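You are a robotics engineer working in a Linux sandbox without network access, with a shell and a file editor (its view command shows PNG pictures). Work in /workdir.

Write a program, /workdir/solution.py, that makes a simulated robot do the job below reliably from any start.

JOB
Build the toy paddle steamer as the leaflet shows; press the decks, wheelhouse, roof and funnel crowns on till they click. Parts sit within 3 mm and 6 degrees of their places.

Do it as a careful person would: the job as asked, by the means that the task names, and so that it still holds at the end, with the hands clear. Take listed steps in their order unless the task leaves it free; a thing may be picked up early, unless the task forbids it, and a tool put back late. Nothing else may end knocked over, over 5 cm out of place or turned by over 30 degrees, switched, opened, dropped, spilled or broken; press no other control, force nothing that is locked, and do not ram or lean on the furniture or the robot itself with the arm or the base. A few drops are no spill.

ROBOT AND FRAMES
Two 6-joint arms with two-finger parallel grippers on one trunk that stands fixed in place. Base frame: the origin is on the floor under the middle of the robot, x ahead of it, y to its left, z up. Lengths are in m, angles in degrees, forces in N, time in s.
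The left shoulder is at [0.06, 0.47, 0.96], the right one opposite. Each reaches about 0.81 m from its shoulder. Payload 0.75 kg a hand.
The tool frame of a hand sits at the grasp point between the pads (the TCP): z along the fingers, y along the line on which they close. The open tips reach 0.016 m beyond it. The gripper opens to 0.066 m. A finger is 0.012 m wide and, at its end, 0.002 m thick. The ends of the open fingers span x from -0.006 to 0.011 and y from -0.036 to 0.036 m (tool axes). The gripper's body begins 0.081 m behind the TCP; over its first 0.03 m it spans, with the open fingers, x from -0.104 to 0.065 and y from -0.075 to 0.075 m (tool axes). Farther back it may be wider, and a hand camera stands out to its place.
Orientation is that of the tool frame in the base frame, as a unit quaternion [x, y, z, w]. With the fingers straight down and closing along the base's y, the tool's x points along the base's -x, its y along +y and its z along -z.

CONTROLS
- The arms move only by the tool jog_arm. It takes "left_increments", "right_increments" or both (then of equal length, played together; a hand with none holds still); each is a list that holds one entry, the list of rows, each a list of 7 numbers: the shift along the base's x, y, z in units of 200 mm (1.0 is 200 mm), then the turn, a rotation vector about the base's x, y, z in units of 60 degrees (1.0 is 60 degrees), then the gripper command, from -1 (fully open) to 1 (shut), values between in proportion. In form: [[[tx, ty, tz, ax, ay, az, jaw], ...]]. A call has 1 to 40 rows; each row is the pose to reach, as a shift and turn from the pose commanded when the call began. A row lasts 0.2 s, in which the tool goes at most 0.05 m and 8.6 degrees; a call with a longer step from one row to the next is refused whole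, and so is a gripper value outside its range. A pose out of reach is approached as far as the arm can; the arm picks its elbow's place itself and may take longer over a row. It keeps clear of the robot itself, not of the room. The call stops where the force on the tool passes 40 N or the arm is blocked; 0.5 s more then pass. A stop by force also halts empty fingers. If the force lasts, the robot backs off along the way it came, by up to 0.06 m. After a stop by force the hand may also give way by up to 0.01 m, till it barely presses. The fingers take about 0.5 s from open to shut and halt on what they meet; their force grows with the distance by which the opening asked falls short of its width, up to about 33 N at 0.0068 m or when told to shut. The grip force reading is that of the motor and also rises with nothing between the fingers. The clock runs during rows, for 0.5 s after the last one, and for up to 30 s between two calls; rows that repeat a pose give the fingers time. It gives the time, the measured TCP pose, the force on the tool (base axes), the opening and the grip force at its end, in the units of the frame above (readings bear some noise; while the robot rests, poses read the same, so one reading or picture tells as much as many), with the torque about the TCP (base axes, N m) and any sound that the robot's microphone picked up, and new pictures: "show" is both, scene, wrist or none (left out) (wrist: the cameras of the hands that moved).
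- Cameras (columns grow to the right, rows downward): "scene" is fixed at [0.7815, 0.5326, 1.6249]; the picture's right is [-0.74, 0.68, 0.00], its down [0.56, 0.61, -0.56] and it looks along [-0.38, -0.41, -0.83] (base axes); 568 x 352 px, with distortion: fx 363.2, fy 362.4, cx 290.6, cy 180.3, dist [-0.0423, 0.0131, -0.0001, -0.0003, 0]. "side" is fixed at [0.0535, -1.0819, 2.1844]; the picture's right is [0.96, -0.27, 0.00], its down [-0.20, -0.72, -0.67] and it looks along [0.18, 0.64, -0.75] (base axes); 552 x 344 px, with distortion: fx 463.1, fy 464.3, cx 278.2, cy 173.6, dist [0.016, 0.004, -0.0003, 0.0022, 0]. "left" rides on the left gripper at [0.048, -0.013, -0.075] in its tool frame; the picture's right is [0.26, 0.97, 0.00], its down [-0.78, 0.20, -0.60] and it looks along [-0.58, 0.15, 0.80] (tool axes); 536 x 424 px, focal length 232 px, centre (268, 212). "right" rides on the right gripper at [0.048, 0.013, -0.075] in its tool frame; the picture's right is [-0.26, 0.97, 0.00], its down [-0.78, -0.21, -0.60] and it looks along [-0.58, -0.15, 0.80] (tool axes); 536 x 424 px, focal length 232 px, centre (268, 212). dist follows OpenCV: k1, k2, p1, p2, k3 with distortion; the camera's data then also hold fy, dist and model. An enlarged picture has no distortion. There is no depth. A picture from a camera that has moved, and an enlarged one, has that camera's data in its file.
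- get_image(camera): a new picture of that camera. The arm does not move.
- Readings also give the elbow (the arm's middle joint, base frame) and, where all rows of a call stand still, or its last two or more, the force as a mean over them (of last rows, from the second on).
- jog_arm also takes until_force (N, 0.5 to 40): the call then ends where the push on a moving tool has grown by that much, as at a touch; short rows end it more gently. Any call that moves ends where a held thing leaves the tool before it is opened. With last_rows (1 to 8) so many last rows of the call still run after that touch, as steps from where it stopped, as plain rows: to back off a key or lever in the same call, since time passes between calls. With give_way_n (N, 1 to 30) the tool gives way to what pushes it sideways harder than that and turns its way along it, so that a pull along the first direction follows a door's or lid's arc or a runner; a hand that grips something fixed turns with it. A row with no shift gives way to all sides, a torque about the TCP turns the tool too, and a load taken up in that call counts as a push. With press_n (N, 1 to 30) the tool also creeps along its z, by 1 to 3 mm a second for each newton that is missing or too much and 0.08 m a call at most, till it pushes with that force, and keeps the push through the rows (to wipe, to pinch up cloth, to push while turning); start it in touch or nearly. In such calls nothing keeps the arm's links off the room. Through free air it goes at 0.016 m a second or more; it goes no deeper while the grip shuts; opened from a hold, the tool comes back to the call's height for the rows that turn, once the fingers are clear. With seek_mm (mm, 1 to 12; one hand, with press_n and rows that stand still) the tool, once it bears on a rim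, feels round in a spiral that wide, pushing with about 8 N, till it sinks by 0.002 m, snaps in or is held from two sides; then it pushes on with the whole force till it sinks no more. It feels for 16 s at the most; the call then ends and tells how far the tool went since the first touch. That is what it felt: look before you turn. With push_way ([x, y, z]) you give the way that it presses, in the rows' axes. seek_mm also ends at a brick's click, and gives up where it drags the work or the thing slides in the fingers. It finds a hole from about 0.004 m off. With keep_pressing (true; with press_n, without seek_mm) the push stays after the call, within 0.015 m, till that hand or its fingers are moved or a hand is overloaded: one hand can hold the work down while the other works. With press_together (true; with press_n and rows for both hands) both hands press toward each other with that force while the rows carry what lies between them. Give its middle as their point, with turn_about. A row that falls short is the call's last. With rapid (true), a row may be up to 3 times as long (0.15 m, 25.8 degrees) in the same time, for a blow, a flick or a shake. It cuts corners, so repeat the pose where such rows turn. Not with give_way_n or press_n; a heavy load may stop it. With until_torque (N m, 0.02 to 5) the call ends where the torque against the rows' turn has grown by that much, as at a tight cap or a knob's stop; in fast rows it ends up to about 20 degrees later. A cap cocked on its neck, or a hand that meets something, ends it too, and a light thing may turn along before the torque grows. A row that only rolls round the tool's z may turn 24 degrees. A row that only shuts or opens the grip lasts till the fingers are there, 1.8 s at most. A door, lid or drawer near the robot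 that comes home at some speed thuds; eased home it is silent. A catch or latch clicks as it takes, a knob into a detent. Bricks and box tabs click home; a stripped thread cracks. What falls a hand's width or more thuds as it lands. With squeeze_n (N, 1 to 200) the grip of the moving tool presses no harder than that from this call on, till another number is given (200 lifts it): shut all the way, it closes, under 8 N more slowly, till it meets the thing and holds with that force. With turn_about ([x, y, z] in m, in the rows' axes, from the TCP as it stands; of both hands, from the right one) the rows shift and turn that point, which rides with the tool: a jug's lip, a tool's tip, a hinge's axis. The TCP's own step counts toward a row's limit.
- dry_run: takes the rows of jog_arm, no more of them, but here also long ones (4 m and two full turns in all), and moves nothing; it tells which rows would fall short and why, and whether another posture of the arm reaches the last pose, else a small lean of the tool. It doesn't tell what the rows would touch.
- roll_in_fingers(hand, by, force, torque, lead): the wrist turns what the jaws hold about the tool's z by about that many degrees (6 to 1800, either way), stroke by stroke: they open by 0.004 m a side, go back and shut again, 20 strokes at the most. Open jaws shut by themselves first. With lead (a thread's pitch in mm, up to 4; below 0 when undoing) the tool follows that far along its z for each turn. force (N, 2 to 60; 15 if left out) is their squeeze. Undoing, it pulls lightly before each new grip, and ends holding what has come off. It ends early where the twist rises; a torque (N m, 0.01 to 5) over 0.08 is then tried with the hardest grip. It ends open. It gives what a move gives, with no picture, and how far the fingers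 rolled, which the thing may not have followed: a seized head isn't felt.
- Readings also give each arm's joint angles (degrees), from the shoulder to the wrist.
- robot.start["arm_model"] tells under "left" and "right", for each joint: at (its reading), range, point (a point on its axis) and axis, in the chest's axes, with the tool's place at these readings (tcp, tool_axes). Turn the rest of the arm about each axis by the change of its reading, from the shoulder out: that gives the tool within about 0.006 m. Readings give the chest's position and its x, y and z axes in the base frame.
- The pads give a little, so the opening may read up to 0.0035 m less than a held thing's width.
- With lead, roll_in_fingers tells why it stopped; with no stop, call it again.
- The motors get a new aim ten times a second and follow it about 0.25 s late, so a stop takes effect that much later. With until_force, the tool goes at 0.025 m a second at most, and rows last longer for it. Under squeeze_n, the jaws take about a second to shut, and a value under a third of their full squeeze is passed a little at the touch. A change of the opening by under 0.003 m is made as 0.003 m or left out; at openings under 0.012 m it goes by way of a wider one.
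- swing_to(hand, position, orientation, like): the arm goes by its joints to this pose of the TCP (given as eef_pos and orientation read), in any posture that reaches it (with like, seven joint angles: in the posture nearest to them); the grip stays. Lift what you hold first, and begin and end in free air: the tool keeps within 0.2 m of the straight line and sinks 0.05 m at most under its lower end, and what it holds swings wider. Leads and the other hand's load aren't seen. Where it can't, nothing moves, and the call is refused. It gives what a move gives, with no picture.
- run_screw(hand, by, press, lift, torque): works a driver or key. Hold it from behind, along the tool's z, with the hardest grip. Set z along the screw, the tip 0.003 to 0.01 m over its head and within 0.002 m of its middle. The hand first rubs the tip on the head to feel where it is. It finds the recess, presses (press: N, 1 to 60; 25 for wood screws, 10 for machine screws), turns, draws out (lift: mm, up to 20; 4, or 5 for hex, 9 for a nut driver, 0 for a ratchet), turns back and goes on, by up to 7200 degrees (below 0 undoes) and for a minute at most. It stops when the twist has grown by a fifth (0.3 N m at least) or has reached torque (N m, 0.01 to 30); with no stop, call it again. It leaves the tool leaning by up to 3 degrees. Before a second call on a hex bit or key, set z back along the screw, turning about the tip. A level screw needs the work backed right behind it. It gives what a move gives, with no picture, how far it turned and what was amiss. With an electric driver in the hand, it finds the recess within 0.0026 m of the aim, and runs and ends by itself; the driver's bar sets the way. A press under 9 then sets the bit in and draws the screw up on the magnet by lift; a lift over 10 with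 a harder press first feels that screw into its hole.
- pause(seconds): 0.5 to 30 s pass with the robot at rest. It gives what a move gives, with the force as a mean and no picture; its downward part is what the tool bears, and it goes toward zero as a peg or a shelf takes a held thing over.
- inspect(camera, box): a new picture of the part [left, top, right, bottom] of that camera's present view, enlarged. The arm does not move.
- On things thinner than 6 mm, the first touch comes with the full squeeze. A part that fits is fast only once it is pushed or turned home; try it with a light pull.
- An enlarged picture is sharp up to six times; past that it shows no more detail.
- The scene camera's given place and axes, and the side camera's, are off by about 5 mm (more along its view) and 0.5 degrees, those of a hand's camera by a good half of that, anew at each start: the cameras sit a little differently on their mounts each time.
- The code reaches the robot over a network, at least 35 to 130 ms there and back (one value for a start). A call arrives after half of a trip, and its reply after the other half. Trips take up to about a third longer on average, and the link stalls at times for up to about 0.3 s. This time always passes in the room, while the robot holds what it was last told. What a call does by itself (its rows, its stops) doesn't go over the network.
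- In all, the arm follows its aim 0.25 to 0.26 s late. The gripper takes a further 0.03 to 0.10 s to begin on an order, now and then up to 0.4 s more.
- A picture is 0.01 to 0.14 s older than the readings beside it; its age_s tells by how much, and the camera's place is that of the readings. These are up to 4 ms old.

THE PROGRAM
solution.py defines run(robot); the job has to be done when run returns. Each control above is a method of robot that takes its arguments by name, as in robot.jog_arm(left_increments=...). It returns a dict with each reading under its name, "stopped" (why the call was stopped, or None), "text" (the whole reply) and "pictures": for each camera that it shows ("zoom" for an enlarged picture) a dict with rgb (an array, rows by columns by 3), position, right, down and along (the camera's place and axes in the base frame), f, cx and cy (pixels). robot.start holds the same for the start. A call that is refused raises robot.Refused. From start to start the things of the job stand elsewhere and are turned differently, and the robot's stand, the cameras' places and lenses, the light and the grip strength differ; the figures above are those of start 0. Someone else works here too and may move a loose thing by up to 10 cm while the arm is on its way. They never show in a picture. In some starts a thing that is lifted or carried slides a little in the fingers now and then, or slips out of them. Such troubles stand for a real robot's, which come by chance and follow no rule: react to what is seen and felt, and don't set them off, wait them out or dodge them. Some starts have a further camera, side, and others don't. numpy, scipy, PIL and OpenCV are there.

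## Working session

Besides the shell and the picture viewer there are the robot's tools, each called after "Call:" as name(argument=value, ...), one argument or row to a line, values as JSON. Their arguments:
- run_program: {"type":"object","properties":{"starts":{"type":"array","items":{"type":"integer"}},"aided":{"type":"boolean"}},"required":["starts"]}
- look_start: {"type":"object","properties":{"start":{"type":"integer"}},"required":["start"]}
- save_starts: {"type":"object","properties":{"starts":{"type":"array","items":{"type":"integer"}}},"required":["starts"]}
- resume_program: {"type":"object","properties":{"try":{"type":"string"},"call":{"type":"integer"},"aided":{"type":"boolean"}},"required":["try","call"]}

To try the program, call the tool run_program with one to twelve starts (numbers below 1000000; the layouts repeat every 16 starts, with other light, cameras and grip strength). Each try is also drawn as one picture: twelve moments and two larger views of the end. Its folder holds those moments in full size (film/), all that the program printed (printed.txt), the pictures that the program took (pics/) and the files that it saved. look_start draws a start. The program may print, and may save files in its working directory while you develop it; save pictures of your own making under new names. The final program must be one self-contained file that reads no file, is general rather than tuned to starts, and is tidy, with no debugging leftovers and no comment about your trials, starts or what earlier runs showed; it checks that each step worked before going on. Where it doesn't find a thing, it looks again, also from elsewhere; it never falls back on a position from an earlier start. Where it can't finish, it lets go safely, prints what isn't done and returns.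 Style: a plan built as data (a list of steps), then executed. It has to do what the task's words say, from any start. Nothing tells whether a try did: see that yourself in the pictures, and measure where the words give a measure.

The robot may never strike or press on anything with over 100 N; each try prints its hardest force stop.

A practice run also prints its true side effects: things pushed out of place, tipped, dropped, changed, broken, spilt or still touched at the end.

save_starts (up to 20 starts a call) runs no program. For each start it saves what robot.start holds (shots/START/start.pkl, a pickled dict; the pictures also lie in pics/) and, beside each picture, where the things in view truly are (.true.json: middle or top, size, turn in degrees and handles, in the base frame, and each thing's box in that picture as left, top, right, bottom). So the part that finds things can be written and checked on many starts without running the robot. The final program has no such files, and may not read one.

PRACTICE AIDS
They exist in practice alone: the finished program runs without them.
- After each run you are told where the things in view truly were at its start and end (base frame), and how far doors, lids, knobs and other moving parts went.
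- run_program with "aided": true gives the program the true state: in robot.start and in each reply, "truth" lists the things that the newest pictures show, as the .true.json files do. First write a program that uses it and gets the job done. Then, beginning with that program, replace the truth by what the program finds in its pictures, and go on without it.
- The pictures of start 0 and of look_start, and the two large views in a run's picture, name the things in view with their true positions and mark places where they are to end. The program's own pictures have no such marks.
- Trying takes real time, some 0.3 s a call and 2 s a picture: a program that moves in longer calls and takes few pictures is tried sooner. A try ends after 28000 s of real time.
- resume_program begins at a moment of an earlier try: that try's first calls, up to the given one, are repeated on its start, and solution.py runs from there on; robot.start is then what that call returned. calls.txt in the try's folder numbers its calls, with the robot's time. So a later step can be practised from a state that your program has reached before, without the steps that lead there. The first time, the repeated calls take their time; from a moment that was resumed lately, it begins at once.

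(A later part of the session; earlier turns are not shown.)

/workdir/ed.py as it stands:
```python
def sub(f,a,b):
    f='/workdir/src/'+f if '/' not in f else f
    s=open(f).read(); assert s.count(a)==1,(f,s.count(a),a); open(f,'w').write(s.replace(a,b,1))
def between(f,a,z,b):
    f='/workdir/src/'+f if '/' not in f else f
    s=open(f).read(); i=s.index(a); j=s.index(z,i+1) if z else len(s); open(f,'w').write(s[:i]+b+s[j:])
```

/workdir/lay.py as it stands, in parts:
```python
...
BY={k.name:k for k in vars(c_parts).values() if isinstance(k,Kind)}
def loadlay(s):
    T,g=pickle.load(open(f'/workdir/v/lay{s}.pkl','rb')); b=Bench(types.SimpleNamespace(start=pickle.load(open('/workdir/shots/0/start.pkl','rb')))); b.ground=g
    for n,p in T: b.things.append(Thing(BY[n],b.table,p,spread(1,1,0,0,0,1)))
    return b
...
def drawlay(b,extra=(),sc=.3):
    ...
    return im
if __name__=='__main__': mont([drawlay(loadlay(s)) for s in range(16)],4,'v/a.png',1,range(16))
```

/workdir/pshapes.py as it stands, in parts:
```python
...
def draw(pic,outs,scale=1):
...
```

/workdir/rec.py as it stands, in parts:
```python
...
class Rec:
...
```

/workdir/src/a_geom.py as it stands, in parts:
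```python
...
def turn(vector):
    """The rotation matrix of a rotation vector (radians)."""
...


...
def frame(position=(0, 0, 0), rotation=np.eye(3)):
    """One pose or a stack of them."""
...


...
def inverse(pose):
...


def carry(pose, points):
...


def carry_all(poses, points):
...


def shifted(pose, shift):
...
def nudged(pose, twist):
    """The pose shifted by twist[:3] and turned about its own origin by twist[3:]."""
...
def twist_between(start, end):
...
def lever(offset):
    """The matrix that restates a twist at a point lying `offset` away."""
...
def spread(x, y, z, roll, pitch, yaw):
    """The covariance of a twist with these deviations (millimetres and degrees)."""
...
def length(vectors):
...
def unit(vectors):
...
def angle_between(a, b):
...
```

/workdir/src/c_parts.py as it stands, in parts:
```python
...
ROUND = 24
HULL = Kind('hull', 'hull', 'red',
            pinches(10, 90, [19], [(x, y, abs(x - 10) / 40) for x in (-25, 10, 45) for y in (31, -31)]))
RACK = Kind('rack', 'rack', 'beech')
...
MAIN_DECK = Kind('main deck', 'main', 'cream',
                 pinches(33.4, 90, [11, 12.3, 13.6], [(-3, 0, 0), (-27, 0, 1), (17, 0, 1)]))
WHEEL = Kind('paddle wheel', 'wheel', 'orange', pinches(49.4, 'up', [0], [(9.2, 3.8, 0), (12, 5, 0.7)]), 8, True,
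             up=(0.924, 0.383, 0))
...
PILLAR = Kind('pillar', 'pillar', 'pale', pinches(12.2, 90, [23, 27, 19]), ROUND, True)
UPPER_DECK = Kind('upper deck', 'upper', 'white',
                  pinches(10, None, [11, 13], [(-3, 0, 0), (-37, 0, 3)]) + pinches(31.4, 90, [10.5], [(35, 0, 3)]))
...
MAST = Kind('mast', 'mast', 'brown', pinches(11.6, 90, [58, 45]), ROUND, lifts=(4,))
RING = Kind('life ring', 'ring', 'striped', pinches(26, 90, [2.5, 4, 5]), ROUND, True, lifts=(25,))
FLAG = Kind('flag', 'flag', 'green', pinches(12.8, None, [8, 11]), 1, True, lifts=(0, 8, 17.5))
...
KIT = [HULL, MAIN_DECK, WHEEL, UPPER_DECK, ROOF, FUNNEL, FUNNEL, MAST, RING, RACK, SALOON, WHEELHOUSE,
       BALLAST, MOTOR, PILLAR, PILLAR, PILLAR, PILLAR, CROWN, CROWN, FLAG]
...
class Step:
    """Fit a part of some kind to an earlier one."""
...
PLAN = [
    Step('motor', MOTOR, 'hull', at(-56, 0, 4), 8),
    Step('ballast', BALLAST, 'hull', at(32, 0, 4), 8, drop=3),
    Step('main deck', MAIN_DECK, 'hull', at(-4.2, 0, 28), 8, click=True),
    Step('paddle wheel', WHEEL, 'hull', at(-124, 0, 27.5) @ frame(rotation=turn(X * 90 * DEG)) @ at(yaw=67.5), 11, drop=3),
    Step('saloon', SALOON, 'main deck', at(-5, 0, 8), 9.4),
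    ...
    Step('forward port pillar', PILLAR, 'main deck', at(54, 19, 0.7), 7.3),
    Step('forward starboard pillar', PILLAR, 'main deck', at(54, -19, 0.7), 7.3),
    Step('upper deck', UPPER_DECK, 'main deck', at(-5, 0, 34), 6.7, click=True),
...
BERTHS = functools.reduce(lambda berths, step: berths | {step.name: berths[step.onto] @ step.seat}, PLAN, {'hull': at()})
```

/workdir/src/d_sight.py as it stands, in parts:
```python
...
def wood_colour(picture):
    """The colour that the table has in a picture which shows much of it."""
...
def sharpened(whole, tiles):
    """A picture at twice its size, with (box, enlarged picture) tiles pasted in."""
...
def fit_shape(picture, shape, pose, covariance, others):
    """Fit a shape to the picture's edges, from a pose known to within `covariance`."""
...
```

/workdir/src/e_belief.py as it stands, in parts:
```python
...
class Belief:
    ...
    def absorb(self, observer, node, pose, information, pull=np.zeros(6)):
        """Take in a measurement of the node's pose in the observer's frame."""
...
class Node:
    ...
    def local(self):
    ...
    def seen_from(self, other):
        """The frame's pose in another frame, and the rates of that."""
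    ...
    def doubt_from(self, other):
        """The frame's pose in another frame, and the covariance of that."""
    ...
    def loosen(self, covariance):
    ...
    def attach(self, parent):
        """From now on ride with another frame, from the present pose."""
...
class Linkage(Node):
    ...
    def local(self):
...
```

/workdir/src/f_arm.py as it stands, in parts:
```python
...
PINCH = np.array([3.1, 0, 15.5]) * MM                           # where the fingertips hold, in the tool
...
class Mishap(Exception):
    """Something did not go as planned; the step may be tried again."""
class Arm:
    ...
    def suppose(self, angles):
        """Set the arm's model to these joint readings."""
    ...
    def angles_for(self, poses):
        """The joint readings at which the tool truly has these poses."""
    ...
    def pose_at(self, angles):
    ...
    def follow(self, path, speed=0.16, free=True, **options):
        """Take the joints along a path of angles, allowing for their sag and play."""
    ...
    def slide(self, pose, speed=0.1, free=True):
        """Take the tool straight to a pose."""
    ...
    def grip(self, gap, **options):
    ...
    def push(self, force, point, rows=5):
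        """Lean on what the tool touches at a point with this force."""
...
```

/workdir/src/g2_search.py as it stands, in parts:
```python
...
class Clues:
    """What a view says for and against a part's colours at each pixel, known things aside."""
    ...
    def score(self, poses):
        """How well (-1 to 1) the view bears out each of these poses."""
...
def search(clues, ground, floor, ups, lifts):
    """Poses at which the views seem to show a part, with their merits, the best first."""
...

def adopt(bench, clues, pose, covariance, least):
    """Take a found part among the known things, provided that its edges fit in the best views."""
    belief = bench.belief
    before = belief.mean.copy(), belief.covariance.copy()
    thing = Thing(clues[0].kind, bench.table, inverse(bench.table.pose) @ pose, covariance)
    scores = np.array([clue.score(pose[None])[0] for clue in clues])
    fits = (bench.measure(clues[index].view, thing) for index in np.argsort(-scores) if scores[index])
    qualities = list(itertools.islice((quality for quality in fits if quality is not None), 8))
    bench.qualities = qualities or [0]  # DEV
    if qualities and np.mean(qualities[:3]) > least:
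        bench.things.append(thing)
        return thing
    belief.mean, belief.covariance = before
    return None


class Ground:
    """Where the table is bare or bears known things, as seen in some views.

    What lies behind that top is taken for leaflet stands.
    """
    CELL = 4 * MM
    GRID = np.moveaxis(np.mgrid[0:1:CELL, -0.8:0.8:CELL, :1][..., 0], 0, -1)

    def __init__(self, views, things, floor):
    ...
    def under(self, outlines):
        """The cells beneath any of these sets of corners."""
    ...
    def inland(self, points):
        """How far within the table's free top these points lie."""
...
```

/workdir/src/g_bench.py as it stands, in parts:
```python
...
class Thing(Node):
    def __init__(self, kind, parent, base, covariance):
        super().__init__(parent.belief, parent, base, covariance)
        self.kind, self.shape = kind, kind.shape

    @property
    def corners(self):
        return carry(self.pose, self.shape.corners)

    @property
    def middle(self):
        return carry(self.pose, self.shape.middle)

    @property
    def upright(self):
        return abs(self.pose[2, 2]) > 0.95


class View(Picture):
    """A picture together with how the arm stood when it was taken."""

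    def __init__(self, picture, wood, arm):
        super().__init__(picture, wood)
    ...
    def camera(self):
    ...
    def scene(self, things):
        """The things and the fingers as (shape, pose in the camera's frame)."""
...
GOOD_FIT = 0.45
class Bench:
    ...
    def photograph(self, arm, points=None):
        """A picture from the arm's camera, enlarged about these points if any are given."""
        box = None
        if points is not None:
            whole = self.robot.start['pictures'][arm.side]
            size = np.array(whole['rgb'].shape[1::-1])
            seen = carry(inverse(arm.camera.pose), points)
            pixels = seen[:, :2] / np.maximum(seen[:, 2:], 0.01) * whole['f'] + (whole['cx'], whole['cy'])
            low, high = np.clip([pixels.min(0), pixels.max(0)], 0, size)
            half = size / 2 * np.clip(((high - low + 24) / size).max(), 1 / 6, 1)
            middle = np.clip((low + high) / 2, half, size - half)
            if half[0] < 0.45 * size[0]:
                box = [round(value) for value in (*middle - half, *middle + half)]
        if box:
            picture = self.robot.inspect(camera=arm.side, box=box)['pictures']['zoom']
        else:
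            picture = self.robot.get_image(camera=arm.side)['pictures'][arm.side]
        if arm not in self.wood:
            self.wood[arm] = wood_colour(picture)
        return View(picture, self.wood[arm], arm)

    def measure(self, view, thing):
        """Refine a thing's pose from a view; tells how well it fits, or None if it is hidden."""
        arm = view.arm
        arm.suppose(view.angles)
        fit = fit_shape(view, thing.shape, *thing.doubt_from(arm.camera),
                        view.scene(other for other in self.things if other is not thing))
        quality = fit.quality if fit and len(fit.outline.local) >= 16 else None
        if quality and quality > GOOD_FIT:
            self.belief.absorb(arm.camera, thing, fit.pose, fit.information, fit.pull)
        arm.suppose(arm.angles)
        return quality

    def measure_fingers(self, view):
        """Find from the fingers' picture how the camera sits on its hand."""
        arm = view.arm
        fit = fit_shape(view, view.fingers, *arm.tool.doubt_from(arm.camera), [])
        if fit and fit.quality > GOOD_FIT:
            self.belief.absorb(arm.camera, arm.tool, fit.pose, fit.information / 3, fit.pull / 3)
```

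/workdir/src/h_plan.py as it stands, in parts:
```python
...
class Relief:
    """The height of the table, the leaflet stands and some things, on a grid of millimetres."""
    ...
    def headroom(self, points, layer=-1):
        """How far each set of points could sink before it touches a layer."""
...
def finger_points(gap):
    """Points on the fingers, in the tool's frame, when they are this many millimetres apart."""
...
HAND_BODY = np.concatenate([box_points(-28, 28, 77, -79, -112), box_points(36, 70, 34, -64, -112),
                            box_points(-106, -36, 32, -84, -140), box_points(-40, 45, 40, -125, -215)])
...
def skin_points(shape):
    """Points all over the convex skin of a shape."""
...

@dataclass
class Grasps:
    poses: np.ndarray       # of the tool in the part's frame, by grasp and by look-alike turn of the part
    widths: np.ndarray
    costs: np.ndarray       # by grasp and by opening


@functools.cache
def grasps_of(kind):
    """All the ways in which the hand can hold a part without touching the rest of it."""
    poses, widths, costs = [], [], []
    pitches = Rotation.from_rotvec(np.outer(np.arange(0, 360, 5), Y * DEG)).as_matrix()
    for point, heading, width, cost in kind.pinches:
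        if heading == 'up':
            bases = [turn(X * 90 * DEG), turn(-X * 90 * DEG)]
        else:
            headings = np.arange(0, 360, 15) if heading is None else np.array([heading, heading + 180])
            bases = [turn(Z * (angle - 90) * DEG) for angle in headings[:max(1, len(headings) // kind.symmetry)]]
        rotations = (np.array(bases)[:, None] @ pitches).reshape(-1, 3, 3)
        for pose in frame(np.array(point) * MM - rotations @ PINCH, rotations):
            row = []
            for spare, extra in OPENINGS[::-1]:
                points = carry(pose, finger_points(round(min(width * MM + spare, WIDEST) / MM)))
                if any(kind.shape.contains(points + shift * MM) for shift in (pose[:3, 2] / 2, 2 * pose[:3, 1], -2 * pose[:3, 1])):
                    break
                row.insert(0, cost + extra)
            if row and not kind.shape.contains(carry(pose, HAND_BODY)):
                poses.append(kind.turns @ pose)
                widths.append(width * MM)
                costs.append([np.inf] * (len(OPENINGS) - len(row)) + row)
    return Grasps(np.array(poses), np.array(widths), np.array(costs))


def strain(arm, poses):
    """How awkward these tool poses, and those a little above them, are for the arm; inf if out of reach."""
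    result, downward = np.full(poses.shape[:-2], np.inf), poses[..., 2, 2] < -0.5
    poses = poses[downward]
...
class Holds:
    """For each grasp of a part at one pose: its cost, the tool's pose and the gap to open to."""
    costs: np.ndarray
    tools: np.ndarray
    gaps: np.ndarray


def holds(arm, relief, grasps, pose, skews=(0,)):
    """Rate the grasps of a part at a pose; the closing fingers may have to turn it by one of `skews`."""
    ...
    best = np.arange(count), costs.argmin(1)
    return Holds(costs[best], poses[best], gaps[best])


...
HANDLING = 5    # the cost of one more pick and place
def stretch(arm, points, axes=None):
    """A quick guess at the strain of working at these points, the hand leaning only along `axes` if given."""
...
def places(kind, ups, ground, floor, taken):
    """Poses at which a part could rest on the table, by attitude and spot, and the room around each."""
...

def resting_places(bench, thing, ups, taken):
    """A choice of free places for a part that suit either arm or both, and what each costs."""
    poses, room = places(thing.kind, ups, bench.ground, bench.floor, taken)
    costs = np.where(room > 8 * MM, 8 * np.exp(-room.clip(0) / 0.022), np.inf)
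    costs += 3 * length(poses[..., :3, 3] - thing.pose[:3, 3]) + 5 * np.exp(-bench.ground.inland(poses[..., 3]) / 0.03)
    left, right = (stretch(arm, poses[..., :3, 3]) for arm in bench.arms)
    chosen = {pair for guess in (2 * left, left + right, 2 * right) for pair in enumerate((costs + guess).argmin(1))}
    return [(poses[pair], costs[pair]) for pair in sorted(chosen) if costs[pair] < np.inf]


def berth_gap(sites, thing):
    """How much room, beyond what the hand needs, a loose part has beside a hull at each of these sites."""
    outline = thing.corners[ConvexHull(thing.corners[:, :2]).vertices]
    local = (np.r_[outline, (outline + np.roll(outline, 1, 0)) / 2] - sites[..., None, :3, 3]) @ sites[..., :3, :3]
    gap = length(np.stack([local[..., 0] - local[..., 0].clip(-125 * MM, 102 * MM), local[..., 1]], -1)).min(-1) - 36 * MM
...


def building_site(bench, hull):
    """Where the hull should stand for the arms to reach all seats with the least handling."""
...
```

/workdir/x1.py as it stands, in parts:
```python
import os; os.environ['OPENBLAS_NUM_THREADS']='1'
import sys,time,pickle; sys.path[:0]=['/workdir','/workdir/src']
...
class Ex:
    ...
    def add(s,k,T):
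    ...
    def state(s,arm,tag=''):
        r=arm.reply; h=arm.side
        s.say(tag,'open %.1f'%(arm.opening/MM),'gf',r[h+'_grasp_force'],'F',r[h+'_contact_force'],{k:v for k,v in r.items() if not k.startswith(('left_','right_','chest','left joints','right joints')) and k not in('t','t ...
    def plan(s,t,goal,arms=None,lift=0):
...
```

```bash
cd /workdir && python - <<'EOF'
from ed import *
between('g_bench.py','    def measure(self, view, thing):','    def measure_fingers','''    def measure(self, view, thing, slack=None):
        """Refine a thing's pose from a view; tells how well it fits, or None if it is hidden.

        `slack` is the covariance of a jump that the thing may have made.
        """
        def fitted():
            fit = fit_shape(view, thing.shape, *thing.doubt_from(arm.camera), others)
            return fit if fit and len(fit.outline.local) >= 16 else None

        arm, others = view.arm, view.scene(other for other in self.things if other is not thing)
        arm.suppose(view.angles)
        fit = fitted()
        if fit and slack is not None:
            covariance = self.belief.covariance.copy()
            thing.loosen(slack)
            rival = fitted()
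            if rival and rival.quality > max(fit.quality + 0.04, GOOD_FIT):
                self.note('JUMP', thing.kind.name, '%.2f>%.2f' % (rival.quality, fit.quality))  # DEV
                fit = rival
            else:
                self.belief.covariance = covariance
        self.noted_fit(view, thing, fit)  # DEV
        if fit and fit.quality > GOOD_FIT:
            self.belief.absorb(arm.camera, thing, fit.pose, fit.information, fit.pull)
        arm.suppose(arm.angles)
        return fit.quality if fit else None

''')
sub('g_bench.py','''    @property
    def floor(self):''','''    def note(self, *words): pass  # DEV
    def noted_fit(self, *words): pass  # DEV
    @property
    def floor(self):''')
sub('g_bench.py','''        return abs(self.pose[2, 2]) > 0.95
''','''        return abs(self.pose[2, 2]) > 0.95

    @property
    def bearers(self):
        """The things that this one is fitted to, from the lowest up."""
        return self.parent.bearers + [self.parent] if isinstance(self.parent, Thing) else []
''')
between('g2_search.py','def adopt(','class Ground:','''def adopt(bench, clues, pose, covariance, least):
    """Take a found part among the known things, provided that its edges fit in the best views.

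    A part that has a front is tried both ways round.
    """
    belief, kind = bench.belief, clues[0].kind
    before = best = None, belief.mean, belief.covariance
    scores = np.array([clue.score(pose[None])[0] for clue in clues])
    for yaw in (0, 180) if kind in (MAIN_DECK, UPPER_DECK) else (0,):
        _, belief.mean, belief.covariance = before
        thing = Thing(kind, bench.table, inverse(bench.table.pose) @ pose @ at(yaw=yaw), covariance)
        fits = (bench.measure(clues[index].view, thing) for index in np.argsort(-scores) if scores[index])
        qualities = list(itertools.islice((quality for quality in fits if quality is not None), 8))
        bench.note('adopt', kind.name, yaw, 'least %.2f' % least, np.round(qualities, 2), thing.pose[:3, 3].round(3), thing.pose[2, :3].round(2))  # DEV
        if qualities and np.mean(qualities[:3]) > least:
            least, best = np.mean(qualities[:3]), (thing, belief.mean, belief.covariance)
    thing, belief.mean, belief.covariance = best
    if thing:
        bench.things.append(thing)
    return thing


''')
between('h_plan.py','def resting_places(','def berth_gap','''def resting_places(bench, thing, ups, taken):
    """A choice of free places on the table that suit either arm or both, and what each costs."""
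    poses, room = places(thing.kind, ups, bench.ground, bench.floor, taken)
    costs = np.where(room > 8 * MM, 8 * np.exp(-room.clip(0) / 0.022), np.inf)
    costs += 3 * length(poses[..., :3, 3] - thing.pose[:3, 3]) + 5 * np.exp(-bench.ground.inland(poses[..., 3]) / 0.03)
    costs += np.where(abs(poses[..., 2, 2]) > 0.9, {MAST: np.inf, PILLAR: 2 * HANDLING}.get(thing.kind, 0), 0)
    left, right = (stretch(arm, poses[0, :, :3, 3]) for arm in bench.arms)
    chosen = {pair for guess in (2 * left, left + right, (left + right) / 3, 2 * right)
              for pair in enumerate((costs + guess).argmin(1))}
    return {Step('table', thing.kind, 'table', inverse(bench.table.pose) @ poses[pair], 0): costs[pair]
            for pair in sorted(chosen) if costs[pair] < np.inf}


''')
between('h_plan.py','@dataclass\nclass Leg:',None,'''@dataclass
class Leg:
    """One pick and place."""
    arm: Arm
    thing: Thing
    step: Step              # where it leads
    cost: float             # of the whole route
    width: float
    reach: np.ndarray       # the tool's pose in the part's frame before the fingers close
    grasp: np.ndarray       # and after
    twin: np.ndarray        # the look-alike turn of the part that is to match the seat
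    gaps: tuple             # how wide to open when taking it and when leaving it


def first_leg(arms, relief, thing, stops):
    """The start of the cheapest way to bring a part to a final stop, or None.

    A stop is (its step, its pose, its cost, whether it is final).
    """
    steps, poses, extras, finals = zip((None, thing.pose, 0, False), *stops)
    grasps = grasps_of(thing.kind)
    skews = (0,) if thing.kind.symmetry == ROUND and thing.upright else (0, 5, -5, 10, -10, 16, -16, 22, -22)
    rated = [[holds(arm, relief, grasps, pose, (0,) if index else skews) for index, pose in enumerate(poses)]
             for arm in arms]
    costs = np.array([[hold.costs for hold in row] for row in rated])
    legs = np.array([(costs[:, [start]] + costs).min((0, 2)) for start in range(len(poses))]) + HANDLING + extras
    totals, following, _ = csgraph.dijkstra(legs.T, indices=np.flatnonzero(finals), min_only=True, return_predecessors=True)
    if totals[0] == np.inf:
        return None
    stop = following[0]
    side, row = np.unravel_index((costs[:, 0] + costs[:, stop]).argmin(), costs[:, 0].shape)
    start, end = rated[side][0], rated[side][stop]
    grasp, last = (grasps.poses[row, hold.twins[row]] for hold in (start, end))
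    return Leg(arms[side], thing, steps[stop], totals[0], grasps.widths[row], inverse(thing.pose) @ start.tools[row],
               grasp, grasp @ inverse(last), (start.gaps[row], end.gaps[row]))
''')
sub('h_plan.py','''its cost, the tool's pose and the gap to open to."""
    costs: np.ndarray
    tools: np.ndarray
''','''its cost, its best look-alike, the tool's pose and the gap."""
    costs: np.ndarray
    twins: np.ndarray
    tools: np.ndarray
''')
sub('h_plan.py','Holds(costs[best], poses[best], gaps[best])','Holds(costs[best], best[1] % square.shape[1], poses[best], gaps[best])')
EOF
cat > src/i_look.py <<'EOF'
from h_plan import *


# ---------------------------------------------------------------- getting about and taking stock

# Places to look from with the left hand (x, y, lean); the right hand has their mirror images.
STATIONS = [(0.27, 0.36, 0), (0.27, 0.20, 0), (0.30, 0.04, 0), (0.44, 0.06, 15),
            (0.52, 0.20, 10), (0.50, 0.36, 0), (0.36, 0.50, 0), (0.38, 0.28, 0)]
LOOKING_HEIGHT = 0.96
PARKING = (0.3, 0.4, 1.0)
WRIST = -Z * LINKS[5, 0]
SWAY = 12 * MM * np.array([X, -X, Y, -Y])
LEDGES = (0, 4, 12, 18, 28, 36, 45, 62, 69)     # heights at which a fallen part may lie (mm)


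def stance(arm, x, y, z, lean=0):
    """A pose with the fingers about downward, mirrored for the right arm."""
    side = np.sign(SHOULDERS[arm.side][1])
    return frame((x, side * y, z), turn(-Z * side * 15 * DEG) @ turn(Y * (180 - lean) * DEG))


class Lookout(Bench):
    """A bench whose arms move clear of things and look for them."""

    def __init__(self, robot):
        super().__init__(robot)
        self.fitted = {'table': self.table}
        self.parked = set()

    def of_kind(self, kind):
        return [thing for thing in self.things if thing.kind is kind]

    @property
    def loose(self):
        return [thing for thing in self.things if thing.kind not in (HULL, RACK) and thing not in self.fitted.values()]

    @property
    def missing(self):
        return [kind for kind in dict.fromkeys(KIT) if len(self.of_kind(kind)) < KIT.count(kind)]

    def relief(self, without=None):
        return Relief([(thing.shape, thing.pose) for thing in self.things if thing is not without], self.ground, self.floor)

    def route(self, arm, goal):
        """Joint angles that lead up, across and down to the goal, or to the nearest safe place above it."""
        start, end = arm.pose_at(arm.angles), arm.angles_for(goal)
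        if np.isnan(end).any():
            raise Mishap('a place is out of reach')
        rotations = np.array([arm.pose_at(angles)[:3, :3] for angles in np.linspace(arm.angles, end, 60)])
        poses = frame(np.linspace(carry(start, WRIST), carry(goal, WRIST), 60) - rotations @ WRIST, rotations)
        if self.ground:
            points = [HAND_BODY, finger_points(round(max(arm.gap, arm.opening) / MM))]
            points += [carry(arm.load.local, skin_points(arm.load.shape))] if arm.load else []
            relief, points = self.relief(arm.load), carry_all(poses, np.concatenate(points))
            need = poses[:, 2, 3] + 12 * MM - np.min([relief.headroom(points + sway) for sway in SWAY], 0)
            need = np.minimum(np.maximum.accumulate(need), np.maximum.accumulate(need[::-1])[::-1])
            poses[:, 2, 3] = np.maximum(poses[:, 2, 3], ndimage.maximum_filter1d(need, 9))
        wrists = carry_all(poses, WRIST[None])[:, 0] - arm.shoulder.pose[:3, 3]
        poses = shifted(poses, -unit(wrists) * (length(wrists)[:, None] - 0.598).clip(0))
        return arm.angles_for(np.r_[shifted(start, np.linspace(0 * Z, poses[0, :3, 3] - start[:3, 3], 8)), poses])

    def park(self, arm):
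        if arm not in self.parked:
            arm.follow(self.route(arm, stance(arm, *PARKING)))
            self.parked.add(arm)

    def travel(self, arm, goal):
        self.park(self.arms[arm is self.arms[0]])
        self.parked.discard(arm)
        arm.follow(self.route(arm, goal))

    def panorama(self, arm, pose):
        """A wide view from this pose, sharpened where it shows things far away."""
        self.travel(arm, pose)
        whole = self.robot.get_image(camera=arm.side)['pictures'][arm.side]
        tiles = [(box, self.robot.inspect(camera=arm.side, box=box)['pictures']['zoom'])
                 for box in ([20, 0, 288, 212], [248, 0, 516, 212])]
        view = View(sharpened(whole, tiles), self.wood.setdefault(arm, wood_colour(whole)), arm)
        self.measure_fingers(view)
        return view

    def find_rack(self, views):
        """The rack is as wooden as the table, so it is found from the mast and the ring on it."""
        for mast, ring in zip(self.of_kind(MAST), self.of_kind(RING)):
            x, y = ring.local[:2, 3] - mast.local[:2, 3]
            rack = Thing(RACK, self.table, at(*mast.local[:2, 3] / MM, yaw=math.atan2(y, x) / DEG), spread(3, 3, 0.1, 0.05, 0.05, 2))
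            self.things.append(rack)
            for view in views:
                self.measure(view, rack)
            self.fitted['rack'] = rack

    def find(self, kind, views, fallen):
        """Look in the views for the missing parts of a kind, standing as at first or lying anyhow."""
        if kind is RACK:
            return self.find_rack(views)
        clues = [Clues(view, kind, self.things) for view in views]
        ups, lifts = (kind.rests, LEDGES) if fallen and kind is not HULL else ((kind.up,), kind.lifts)
        shift, tilt = 15 if kind is HULL else 4, 12 if len(ups) > 1 or kind is WHEEL else 3 if kind.lifts != (0,) else 0.05
        groups = [[clue] for clue in clues] if kind is HULL else [clues]
        found = [pair for group in groups for pair in search(group, self.ground, self.floor, ups, lifts)]
        for merit, pose in sorted(found, key=lambda pair: -pair[0])[:8]:
            if kind in self.missing and merit > 0.15:
                adopt(self, clues, pose, spread(shift, shift, 0.1 + tilt / 4, tilt, tilt, max(tilt, 5)), max(0.35, 0.85 - merit))

    def review(self, views):
        """Forget the loose things that are not where they were, and find what is missing."""
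        for thing in self.loose:
            near = [view for view in views if length(view.camera[:3, 3] - thing.middle) < 0.4]
            qualities = [quality for view in near if (quality := self.measure(view, thing)) is not None]
            if len(qualities) > 1 and max(qualities) < GOOD_FIT:
                self.note('GONE', thing.kind.name, qualities)  # DEV
                self.things.remove(thing)
        for fallen in (False, True):
            for kind in self.missing:
                self.find(kind, views, fallen)

    def take_stock(self):
        """Look over the whole table with both hands and find the kit."""
        views = [self.panorama(arm, stance(arm, x, y, LOOKING_HEIGHT, lean)) for arm in self.arms[::-1] for x, y, lean in STATIONS]
        self.ground = Ground(views, self.things, self.floor)
        self.find(HULL, views, False)
        self.ground = Ground(views, self.things, self.floor)
        self.review(views)
        self.ground = Ground(views, self.things, self.floor)
        self.note('stock', [kind.name for kind in self.missing], self.floor)  # DEV
        if self.missing:
            self.hunt(np.array([0.45, 0.3, 0]))

    def hunt(self, near):
        """Look from new places, first from around a point, until nothing is missing."""
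        views, (dx, dy) = [], self.random.uniform(-0.03, 0.03, 2)
        for arm in sorted(self.arms, key=lambda arm: stretch(arm, near)):
            poses = [stance(arm, x + dx, y + dy, LOOKING_HEIGHT - 0.02, lean) for x, y, lean in STATIONS]
            poses.sort(key=lambda pose: length((pose[:3, 3] + 0.1 * X - near)[:2]))
            for group in (poses[:3], poses[3:]):
                views += [self.panorama(arm, pose) for pose in group if not np.isnan(arm.angles_for(pose)).any()]
                self.review(views)
                self.note('hunt', [kind.name for kind in self.missing])  # DEV
                if not self.missing:
                    return
EOF
cat > src/j_work.py <<'EOF'
from i_look import *


# ---------------------------------------------------------------- picking and placing

SHOVE = spread(5, 5, 0, 0, 0, 4)                    # how a thing may have been pushed on the table
SEATED = spread(0.2, 0.2, 0.2, 0.2, 0.2, 0.3)       # how a fitted part may sit in its seat
RACK_SEATS = [Step('rack', MAST, 'rack', at(z=4), 14)] + [Step('rack', PILLAR, 'rack', at(45 * k, -44.2, 10.7), 7.3) for k in range(4)]


def slip(thing, arm, along, pitch):
    """The covariance of a held part's sliding down (mm) and turning (degrees) between the pads."""
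    down = np.r_[arm.tool.pose[2, :3] * along * MM, 0, 0, 0]
    about = lever(thing.local[:3, 3] - PINCH)
    return about @ (spread(along / 3, along / 8, along / 3, pitch / 3, pitch, pitch / 3) + np.outer(down, down)) @ about.T


class Handler(Lookout):
    """A bench whose arms take parts and set them down."""

    def look(self, arm, thing, carrier=None, points=None):
        """Measure a part and all that bears it or is to bear it; tells how well the part fits."""
        view = self.photograph(arm, points)
        bearers = carrier.bearers + [carrier] if isinstance(carrier, Thing) else thing.bearers
        for bearer in bearers:
            quality = self.measure(view, bearer, None if bearer.bearers else SHOVE)
            if points is None and quality is not None and quality < GOOD_FIT and not bearer.bearers:
                raise Mishap(f'the {bearer.kind.name} is not where it was', bearer)
        slack = slip(thing, arm, 4, 8) if thing is arm.load else spread(4, 4, 4, 8, 8, 8) if bearers else SHOVE
        quality = self.measure(view, thing, slack)
        self.looked(view)  # DEV
        return quality or 0

    def approach(self, arm, aim, height, tolerance):
        """Lower the tool to `aim(height)`, correcting its sideways miss on the last bit of the way (mm)."""
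        for extra in (2, 0.7, 0, 0, 0):
            arm.slide(aim(height + extra))
            miss = (carry(arm.tool.pose, PINCH) - carry(aim(height), PINCH)) / MM
            self.note('  approach', height, extra, miss.round(1))  # DEV
            if length(miss[:2]) < tolerance and abs(miss[2]) < 2 * tolerance:
                break

    def pick(self, leg):
        def aim(height):
            return at(z=height) @ thing.pose @ leg.reach

        arm, thing = leg.arm, leg.thing
        top = max(thing.corners[:, 2].max() - carry(aim(0), PINCH)[2], 0) / MM
        arm.gap = leg.gaps[0]
        self.travel(arm, aim(top + 30))
        for height in (top + 7, None):
            if self.look(arm, thing, points=thing.corners) < GOOD_FIT:
                raise Mishap(f'the {thing.kind.name} is not where it was', thing)
            if height:
                self.approach(arm, aim, height, 1.5)
        arm.slide(aim(top + 2))
        self.approach(arm, aim, 0, 0.7)
        self.look(arm, thing, points=thing.corners)
        arm.grip(0)
        self.note('grip', arm.opening / MM, leg.width / MM)  # DEV
        if abs(arm.opening - leg.width + MM) > 2.8 * MM:
            arm.grip(leg.gaps[0])
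            raise Mishap(f'the fingers did not close on the {thing.kind.name}', thing)
        thing.attach(arm.tool)
        squaring = twist_between(at(), frame(-PINCH) @ inverse(leg.grasp) @ inverse(thing.base) @ frame(PINCH))
        thing.base = nudged(frame(PINCH), squaring * (0, 1, 0, 1, 0, 1)) @ frame(-PINCH) @ thing.base
        thing.loosen(slip(thing, arm, 0.7, 2) + spread(0.6, 0.6, 0.3, 1, 0, 1))
        arm.load = thing
        arm.slide(at(z=25) @ arm.tool.pose, 0.06)
        self.check_load(arm)
        self.note('inhand', (twist_between(leg.grasp, inverse(thing.local)) / np.repeat([MM, DEG], 3)).round(1))  # DEV

    def check_load(self, arm, carrier=None, points=()):
        thing = arm.load
        thing.loosen(slip(thing, arm, 0.3, 0.5))
        if self.look(arm, thing, carrier, None if points is None else np.vstack([thing.corners, *points])) < GOOD_FIT:
            raise Mishap(f'the {thing.kind.name} has shifted in the fingers')

    def place(self, leg):
        def aim(height):
            return carrier.pose @ at(z=height) @ step.seat @ inverse(thing.local @ leg.twin)

        def miss():
            return twist_between(step.seat, inverse(carrier.pose) @ thing.pose @ leg.twin) / np.repeat([MM, DEG], 3)

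        arm, thing, step = leg.arm, leg.thing, leg.step
        carrier = self.fitted[step.onto]
        self.travel(arm, aim(step.depth + 25))
        if step.depth:
            self.check_load(arm, carrier, None)
        for attempt in range(4):
            for height, tolerance in ((11, 2), (5, 1.2)):
                self.approach(arm, aim, step.depth + height, tolerance)
                self.check_load(arm, carrier, carry(carrier.pose @ step.seat, thing.shape.corners))
            self.approach(arm, aim, step.depth + 1.5, 0.5 if step.depth else 2)
            self.note('mouth', miss().round(1))  # DEV
            if self.insert(arm, aim, miss, step):
                break
            arm.slide(at(z=step.depth + 16 - miss()[2]) @ arm.tool.pose, 0.06)
        else:
            raise Mishap(f'the {thing.kind.name} does not go in')
        thing.attach(carrier)
        arm.load = None
        arm.grip(leg.gaps[1])
        arm.slide(at(z=25) @ arm.tool.pose, 0.06)
        thing.put(carrier, step.seat, spread(0.7, 0.7, 1.5, 1.5, 1.5, 1.5) if step.depth else spread(2, 2, 0.1, 0.05, 0.05, 3))
        quality = self.look(arm, thing, points=thing.corners)
        off = twist_between(step.seat, thing.local) / np.repeat([MM, DEG], 3)
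        self.note('PLACED', step.name, thing.kind.name, 'q %.2f' % quality, off.round(1))  # DEV
        if quality < GOOD_FIT:
            raise Mishap(f'the {thing.kind.name} is not where it was put', thing)
        if step.depth:
            if length(off[:3]) > 2.2:
                raise Mishap(f'the {thing.kind.name} is not in its seat')
            thing.put(carrier, step.seat, SEATED)

    def insert(self, arm, aim, miss, step):
        """Lower the held part into its seat; tells whether it got there."""
        for height in np.linspace(step.depth + 1.5, step.drop, 2 + int((step.depth + 1.5 - step.drop) / 2.8))[1:]:
            arm.slide(aim(height), 0.03, free=False)
            self.state(arm, 'down %.1f' % height, miss())  # DEV
            if miss()[2] > height + 2.5:
                arm.push(-5 * Z, carry(arm.tool.pose, PINCH))
                self.state(arm, 'BLOCKED push', miss())  # DEV
                if miss()[2] > max(height + 2.5, 3.5):
                    return False
        for force in (5, 10, 15, 20, 25, 30) if step.click else (3,) if step.depth and not step.drop else ():
            arm.push(-force * Z, carry(arm.tool.pose, PINCH), 3)
            self.state(arm, 'push %d' % force, miss())  # DEV
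            if 'click' in arm.reply['text']:
                break
        if step.click:
            arm.push(-2 * Z, carry(arm.tool.pose, PINCH), 3)
            self.state(arm, 'relax', miss())  # DEV
        return True


# ---------------------------------------------------------------- building

class Defeat(Exception):
    """The job cannot be finished."""


class Builder(Handler):
    def __init__(self, robot):
        super().__init__(robot)
        self.site = None
        self.random = np.random.default_rng(0)

    def layovers(self, thing, ups):
        """Where a part could be put for a while, and what each place costs."""
        others = [other for other in self.things if other is not thing]
        berth = carry(self.site, HULL.shape.corners * (1.15, 1.5, 1))
        choice = resting_places(self, thing, ups, [other.corners for other in others] + [berth] * (thing.kind is not HULL))
        for step in RACK_SEATS if 'rack' in self.fitted else ():
            place = (self.fitted['rack'].pose @ step.seat)[:2, 3]
            if step.kind is thing.kind and all(length(other.corners[:, :2] - place).min() > 15 * MM for other in self.loose):
                choice[step] = 2
        return choice

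    def next_leg(self, thing, step):
        """The next pick and place on a part's way to its seat, or out of the way if there is no step."""
        def stops(choice, final):
            return [(step, self.fitted[step.onto].pose @ step.seat, cost, final) for step, cost in choice.items()]

        kind, relief, goal = thing.kind, self.relief(thing), stops({step: 0} if step else {}, True)
        leg = first_leg(self.arms, relief, thing, goal) if step else None
        for ups in ((kind.up,), kind.rests):
            if not leg or leg.cost > 4 * HANDLING and len(ups) == 1:
                choice = self.layovers(thing, ups)
                if not step:
                    berth = (self.site @ BERTHS[next(later.name for later in PLAN if later.kind is kind)])[:3, 3]
                    for stop, pose, cost, _ in stops(choice, True):
                        choice[stop] += min(4 * HANDLING, *(stretch(arm, berth) + stretch(arm, pose[:3, 3]) for arm in self.arms))
                leg = first_leg(self.arms, relief, thing, goal + stops(choice, not step)) if choice else leg
        return leg

    def in_the_way(self, thing):
        """A loose part that lies on this one or where the boat is built."""
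        for other in self.loose:
            covering = other.kind is FLAG and (self.ground.under([other.corners]) & self.ground.under([thing.corners])).any()
            if other is not thing and (covering or berth_gap(self.site, other) < (0 if thing.kind is HULL else -10 * MM)):
                yield other

    def advance(self, step):
        """Make one pick and place toward a step; tells whether that completed it."""
        parts = [thing for thing in self.of_kind(step.kind) if thing not in self.fitted.values()]
        if not parts:
            raise Mishap(f'no {step.kind.name} is to be seen')
        legs = [leg for other in self.in_the_way(parts[0]) if (leg := self.next_leg(other, None))]
        legs = legs or [leg for thing in parts if (leg := self.next_leg(thing, step))]
        if not legs:
            raise Defeat(f'the {step.kind.name} cannot be reached')
        leg = min(legs, key=lambda leg: leg.cost)
        self.noted_leg(leg)  # DEV
        self.pick(leg)
        self.place(leg)
        if leg.step is step:
            self.fitted[step.name] = leg.thing
        return leg.step is step

    def perform(self, step):
        for _ in range(14):
            try:
                if self.advance(step):
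                    return
            except Mishap as mishap:
                self.note('MISHAP', mishap.args[0])  # DEV
                self.recover(*mishap.args[1:])
        raise Defeat(f'the {step.name} could not be fitted')

    def recover(self, lost=None):
        raise Defeat('no recovery yet')

    def site_hull(self):
        if HULL in self.missing:
            raise Defeat('no hull is to be seen')
        hull = self.of_kind(HULL)[0]
        self.site = building_site(self, hull)
        if np.allclose(self.site, hull.pose):
            self.fitted['hull'] = hull
        else:
            self.perform(Step('hull', HULL, 'table', inverse(self.table.pose) @ self.site, 0))


def run(robot, Builder=Builder):
    builder = Builder(robot)
    try:
        builder.take_stock()
        builder.site_hull()
        for step in PLAN:
            builder.perform(step)
    except (Defeat, Mishap) as reason:
        print(f'Stopped: {reason.args[0]}. Not done:', ', '.join(step.name for step in PLAN if step.name not in builder.fitted))
    for arm in builder.arms:
        builder.park(arm)
EOF
cat > x2.py <<'EOF'
"""Logging harness round the real program."""
import os; os.environ['OPENBLAS_NUM_THREADS']='1'
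import sys,time,pickle; sys.path[:0]=['/workdir','/workdir/src']
from j_work import *
import j_work,pshapes
from rec import Rec
cv2.setNumThreads(1)
np.set_printoptions(suppress=True,linewidth=200,precision=3)
U=np.repeat([MM,DEG],3)
def tilt(T): return angle_between(T[:3,2],-Z)/DEG
class Logged(Builder):
    def __init__(s,robot):
        s.fits=[]; s.words=[]; s.t0=time.time(); super().__init__(robot)
    def note(s,*a): print(f'[{s.robot.n} {s.robot.t:.0f}s]',*a,file=open('log.txt','a'))
    def noted_fit(s,view,t,fit):
        if fit:
            d=twist_between(t.seen_from(view.arm.camera)[0],fit.pose)/U
            s.fits.append((fit.outline,fit.pose)); s.words.append(f'{t.kind.name} {fit.quality:.2f} d{length(d[:3]):.1f}/{length(d[3:]):.1f}')
    def photograph(s,*a): s.fits=[]; s.words=[]; return super().photograph(*a)
    def looked(s,view):
        os.makedirs('o',exist_ok=True); cv2.imwrite(f'o/{s.robot.n}.jpg',pshapes.draw(view,s.fits)); s.note('  look','; '.join(s.words))
    def state(s,arm,tag,miss):
        r=arm.reply; h=arm.side
        s.note('  '+tag,miss.round(1),'F',r[h+'_contact_force'],{k:v for k,v in r.items() if not k.startswith(('left_','right_','chest','left joints','right joints')) and k not in('t','text','pictures','truth') and v} or '')
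    def noted_leg(s,l):
        T=l.thing.pose@l.reach; E=s.fitted[l.step.onto].pose@l.step.seat@inverse(l.twin)@l.grasp
        s.note('LEG',l.thing.kind.name,'->',l.step.name,l.arm.side,'cost %.1f tilt %.0f/%.0f skew %.0f'%(l.cost,tilt(T),tilt(E),length(twist_between(l.reach,l.grasp)[3:])/DEG),'pinch',(carry(l.grasp,PINCH)/MM).round(0),'spare',((np.array(l.gaps)-l.width)/MM).round(),T[:2,3].round(2),E[:2,3].round(2),'real %.0f'%(time.time()-s.t0))
def run(robot): j_work.run(Rec(robot),Logged)
EOF
cat > dry.py <<'EOF'
"""Plan a whole build offline, teleporting the parts."""
from x2 import *
import types,c_parts
from lay import drawlay,BY
from mont import mont
class Dry(Logged):
    def note(s,*a):
        if V: print(*a)
    def pick(s,l): s.L.append(l)
    def place(s,l): l.thing.put(s.fitted[l.step.onto],l.step.seat,SEATED)
def load(n):
    T,g=pickle.load(open(f'/workdir/v/lay{n}.pkl','rb')); b=Dry(types.SimpleNamespace(start=pickle.load(open('/workdir/shots/0/start.pkl','rb')))); b.ground=g; b.L=[]
    for k,p in T: b.things.append(Thing(BY[k],b.table,p,spread(1,1,0,0,0,1)))
    b.fitted['rack']=b.of_kind(RACK)[0]; return b
V='-v' in sys.argv
if __name__=='__main__':
  for n in [int(a) for a in sys.argv[1:] if a!='-v']:
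    b=load(n); bad=[]
    try:
        b.site_hull()
        for st in PLAN:
            try:
                if st.kind not in b.missing or st.kind is PILLAR and 'forward star' not in st.name: b.perform(st)
            except Defeat as e:
                bad.append(st.name); t=[t for t in b.loose if t.kind is st.kind][0]; t.put(b.fitted[st.onto],st.seat,SEATED); b.fitted[st.name]=t
    except Defeat as e: bad.append(str(e))
    print(n,'%.0fs'%(time.time()-b.t0),len(b.L),'legs FAIL' if bad else 'legs',bad or '',' '.join('%s%s:%s%.0f/%.0f'%(l.thing.kind.name.split()[0][:4],'>'*(l.step.name in('table','rack')),l.arm.side[0],l.cost,tilt(l.step.seat@inverse(l.twin)@l.grasp)) for l in b.L if l.cost>12 or l.step.name in('table','rack','hull')),flush=True)
    cv2.imwrite(f'v/dry{n}.png',drawlay(load(n),[(HULL.shape,b.site)]+[(l.thing.shape,l.step.seat) for l in b.L if l.step.name=='table']))
EOF
python dry.py 7 -v
```

```text
Traceback (most recent call last):
  File "/workdir/dry.py", line 20, in <module>
    b.site_hull()
    ~~~~~~~~~~~^^
  File "/workdir/src/j_work.py", line 223, in site_hull
    self.perform(Step('hull', HULL, 'table', inverse(self.table.pose) @ self.site, 0))
    ~~~~~~~~~~~~^^^^^^^^^^^^^^^^^^^^^^^^^^^^^^^^^^^^^^^^^^^^^^^^^^^^^^^^^^^^^^^^^^^^^^
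  File "/workdir/src/j_work.py", line 205, in perform
    if self.advance(step):
       ~~~~~~~~~~~~^^^^^^
  File "/workdir/src/j_work.py", line 190, in advance
    legs = [leg for other in self.in_the_way(parts[0]) if (leg := self.next_leg(other, None))]
                                                                  ~~~~~~~~~~~~~^^^^^^^^^^^^^
  File "/workdir/src/j_work.py", line 166, in next_leg
    kind, relief, goal = thing.kind, self.relief(thing), stops({step: 0} if step else {}, True)
                                     ~~~~~~~~~~~^^^^^^^
  File "/workdir/src/i_look.py", line 42, in relief
    return Relief([(thing.shape, thing.pose) for thing in self.things if thing is not without], self.ground, self.floor)
  File "/workdir/src/h_plan.py", line 16, in __init__
    behind = cv2.resize(ground.behind, None, fx=ground.CELL / MM, fy=ground.CELL / MM)
                        ^^^^^^^^^^^^^
AttributeError: 'Ground' object has no attribute 'behind'
```

```bash
cd /workdir && python - <<'EOF'
from x2 import *
for n in range(16):
    T,g=pickle.load(open(f'v/lay{n}.pkl','rb')); top=g.depth>0
    nearest = ndimage.distance_transform_edt(~top, return_indices=True)[1]; rows, columns = np.indices(top.shape)
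    g.behind = np.where(rows - nearest[0] > abs(columns - nearest[1]), -g.depth, 0).astype(np.float32)
    pickle.dump((T,g),open(f'v/lay{n}.pkl','wb'))
EOF
python dry.py 7 -v
```

```text
LEG funnel -> table left cost 7.1 tilt 5/5 skew 0 pinch [-0.  0. 30.] spare [16. 16.] [0.37 0.05] [0.48 0.24] real 3
LEG paddle wheel -> table left cost 10.2 tilt 8/7 skew 0 pinch [ 9. -4.  0.] spare [16. 16.] [ 0.37 -0.01] [0.33 0.17] real 4
LEG hull -> hull left cost 5.7 tilt 5/5 skew 0 pinch [ 10. -31.  19.] spare [16. 16.] [0.44 0.03] [0.36 0.05] real 5
LEG motor -> motor left cost 7.9 tilt 5/5 skew 0 pinch [ 0.  0. 12.] spare [16. 10.] [0.31 0.11] [0.43 0.07] real 5
LEG ballast -> ballast left cost 11.9 tilt 5/5 skew 0 pinch [ 0. -0.  7.] spare [16. 10.] [0.54 0.15] [0.36 0.01] real 5
LEG main deck -> main deck left cost 6.2 tilt 5/5 skew 0 pinch [-3.  0. 11.] spare [16. 10.] [0.52 0.39] [0.39 0.04] real 6
LEG paddle wheel -> paddle wheel left cost 7.3 tilt 2/2 skew 0 pinch [12.  5.  0.] spare [16. 16.] [0.34 0.18] [0.48 0.11] real 6
LEG saloon -> saloon left cost 5.3 tilt 5/5 skew 0 pinch [ 0.  0. 13.] spare [16. 16.] [0.44 0.33] [0.39 0.04] real 6
LEG pillar -> aft port pillar left cost 5.4 tilt 5/5 skew 0 pinch [ 0.  0. 23.] spare [16. 16.] [0.4  0.16] [0.45 0.06] real 7
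LEG pillar -> aft starboard pillar left cost 5.3 tilt 5/5 skew 0 pinch [-0.  0. 23.] spare [16. 16.] [0.42 0.4 ] [0.42 0.09] real 8
LEG pillar -> forward port pillar left cost 5.7 tilt 5/5 skew 0 pinch [-0.  0. 23.] spare [16. 16.] [0.26 0.37] [ 0.36 -0.02] real 8
LEG pillar -> forward starboard pillar left cost 7.5 tilt 20/20 skew 0 pinch [-0.  0. 23.] spare [16. 16.] [0.56 0.08] [0.33 0.01] real 8
LEG upper deck -> upper deck right cost 6.4 tilt 15/15 skew 0 pinch [-3.  0. 11.] spare [16. 16.] [ 0.52 -0.19] [0.39 0.04] real 11
LEG funnel -> aft funnel left cost 5.2 tilt 5/5 skew 0 pinch [ 0.  0. 30.] spare [16. 16.] [0.48 0.24] [0.42 0.06] real 11
LEG funnel -> forward funnel left cost 9.5 tilt 30/30 skew 0 pinch [-0.  0. 30.] spare [16. 16.] [0.55 0.01] [0.39 0.04] real 11
LEG wheelhouse -> wheelhouse right cost 5.5 tilt 5/5 skew 0 pinch [ 0.  0. 12.] spare [16. 16.] [ 0.43 -0.22] [0.37 0.02] real 11
LEG crown -> aft crown right cost 8.1 tilt 20/20 skew 0 pinch [-0.  0.  5.] spare [16. 16.] [ 0.56 -0.42] [0.42 0.06] real 11
LEG crown -> forward crown right cost 6.7 tilt 15/15 skew 0 pinch [-0.  0.  5.] spare [16. 16.] [ 0.36 -0.29] [0.39 0.04] real 11
LEG roof -> roof right cost 5.5 tilt 5/5 skew 0 pinch [ 0.  0. 13.] spare [16. 16.] [ 0.35 -0.14] [0.36 0.02] real 12
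LEG mast -> mast left cost 5.3 tilt 5/5 skew 0 pinch [-0.  0. 58.] spare [16. 16.] [0.37 0.39] [ 0.31 -0.03] real 12
LEG life ring -> life ring left cost 5.8 tilt 5/5 skew 0 pinch [ 0. -0.  5.] spare [16. 16.] [0.37 0.26] [ 0.29 -0.05] real 12
LEG flag -> flag left cost 12.3 tilt 0/0 skew 0 pinch [ 0. -0. 10.] spare [6. 6.] [0.3  0.38] [ 0.31 -0.03] real 14
7 14s 22 legs  funn>:l7/5 padd>:l10/7 hull:l6/5 flag:l12/0
```

```bash
cd /workdir && cat > solution.py <<'EOF'
import sys; sys.path.insert(0,'/workdir')
from x2 import run
EOF
(python dry.py 0 1 2 3 4 5 6 8 > v/d0.txt 2>&1 & python dry.py 9 10 11 12 13 14 15 > v/d1.txt 2>&1; wait); cat v/d0.txt v/d1.txt; rm -rf runs/02[4-7]*
```

```text
0 14s 22 legs  padd>:r8/7 ball>:l8/5 crow>:r8/5 hull:l7/10
1 16s 26 legs  padd>:r7/8 moto>:r7/5 ball>:r10/20 pill>:l11/10 hull:r5/5 flag>:l10/15 main>:l33/25 main:r17/35
2 12s 23 legs  padd>:r7/2 ball>:r16/5 hull:r7/15 moto:l18/35 flag>:l7/5
3 7s 22 legs  funn>:r7/5 padd>:r8/2 hull:r6/5 main:l18/25
4 19s 25 legs FAIL ['main deck'] roof>:r7/5 padd>:r7/8 pill>:l9/10 ball>:l10/5 hull>:r14/10 hull:r6/5 flag>:l36/50
5 12s 24 legs  padd>:r7/2 crow>:r9/5 salo>:r9/10 hull:r6/5 ball:r12/5 main:l16/25 flag>:l14/20
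6 11s 23 legs  padd>:r8/8 hull:r6/10 moto>:l20/5 moto:r12/20 ball:r26/10 flag>:l8/5 main:l16/25 salo:l12/35
8 12s 23 legs  padd>:r7/8 ball>:r8/5 hull:r6/5 flag>:l15/25
9 12s 21 legs  funn>:r7/5 moto>:l7/5 hull:l8/15
10 15s 27 legs  moto>:r7/5 padd>:r7/3 ball>:r9/10 pill>:l10/15 hull:r8/10 main>:l73/35 main>:l41/5 main>:l30/5 main:l19/40 salo:l18/40
11 11s 25 legs  padd>:r7/3 pill>:l9/5 roof>:r9/5 hull>:r14/5 hull:r6/5 moto>:l25/15
12 9s 24 legs  padd>:r7/7 ball>:l8/5 hull>:l17/20 hull:r6/5 moto>:r29/40
13 10s 24 legs  moto>:r9/5 ball>:l10/0 hull:r9/20 moto>:r23/5 moto:l15/25 padd:l13/32 uppe:r17/20 whee>:r14/5
14 11s 22 legs  roof>:r7/5 padd>:r8/7 hull:r6/5 moto:r16/30 flag>:l8/5
15 13s 24 legs  whee>:r7/5 padd>:r7/8 ball>:r9/10 moto>:r9/15 hull:r7/10
```

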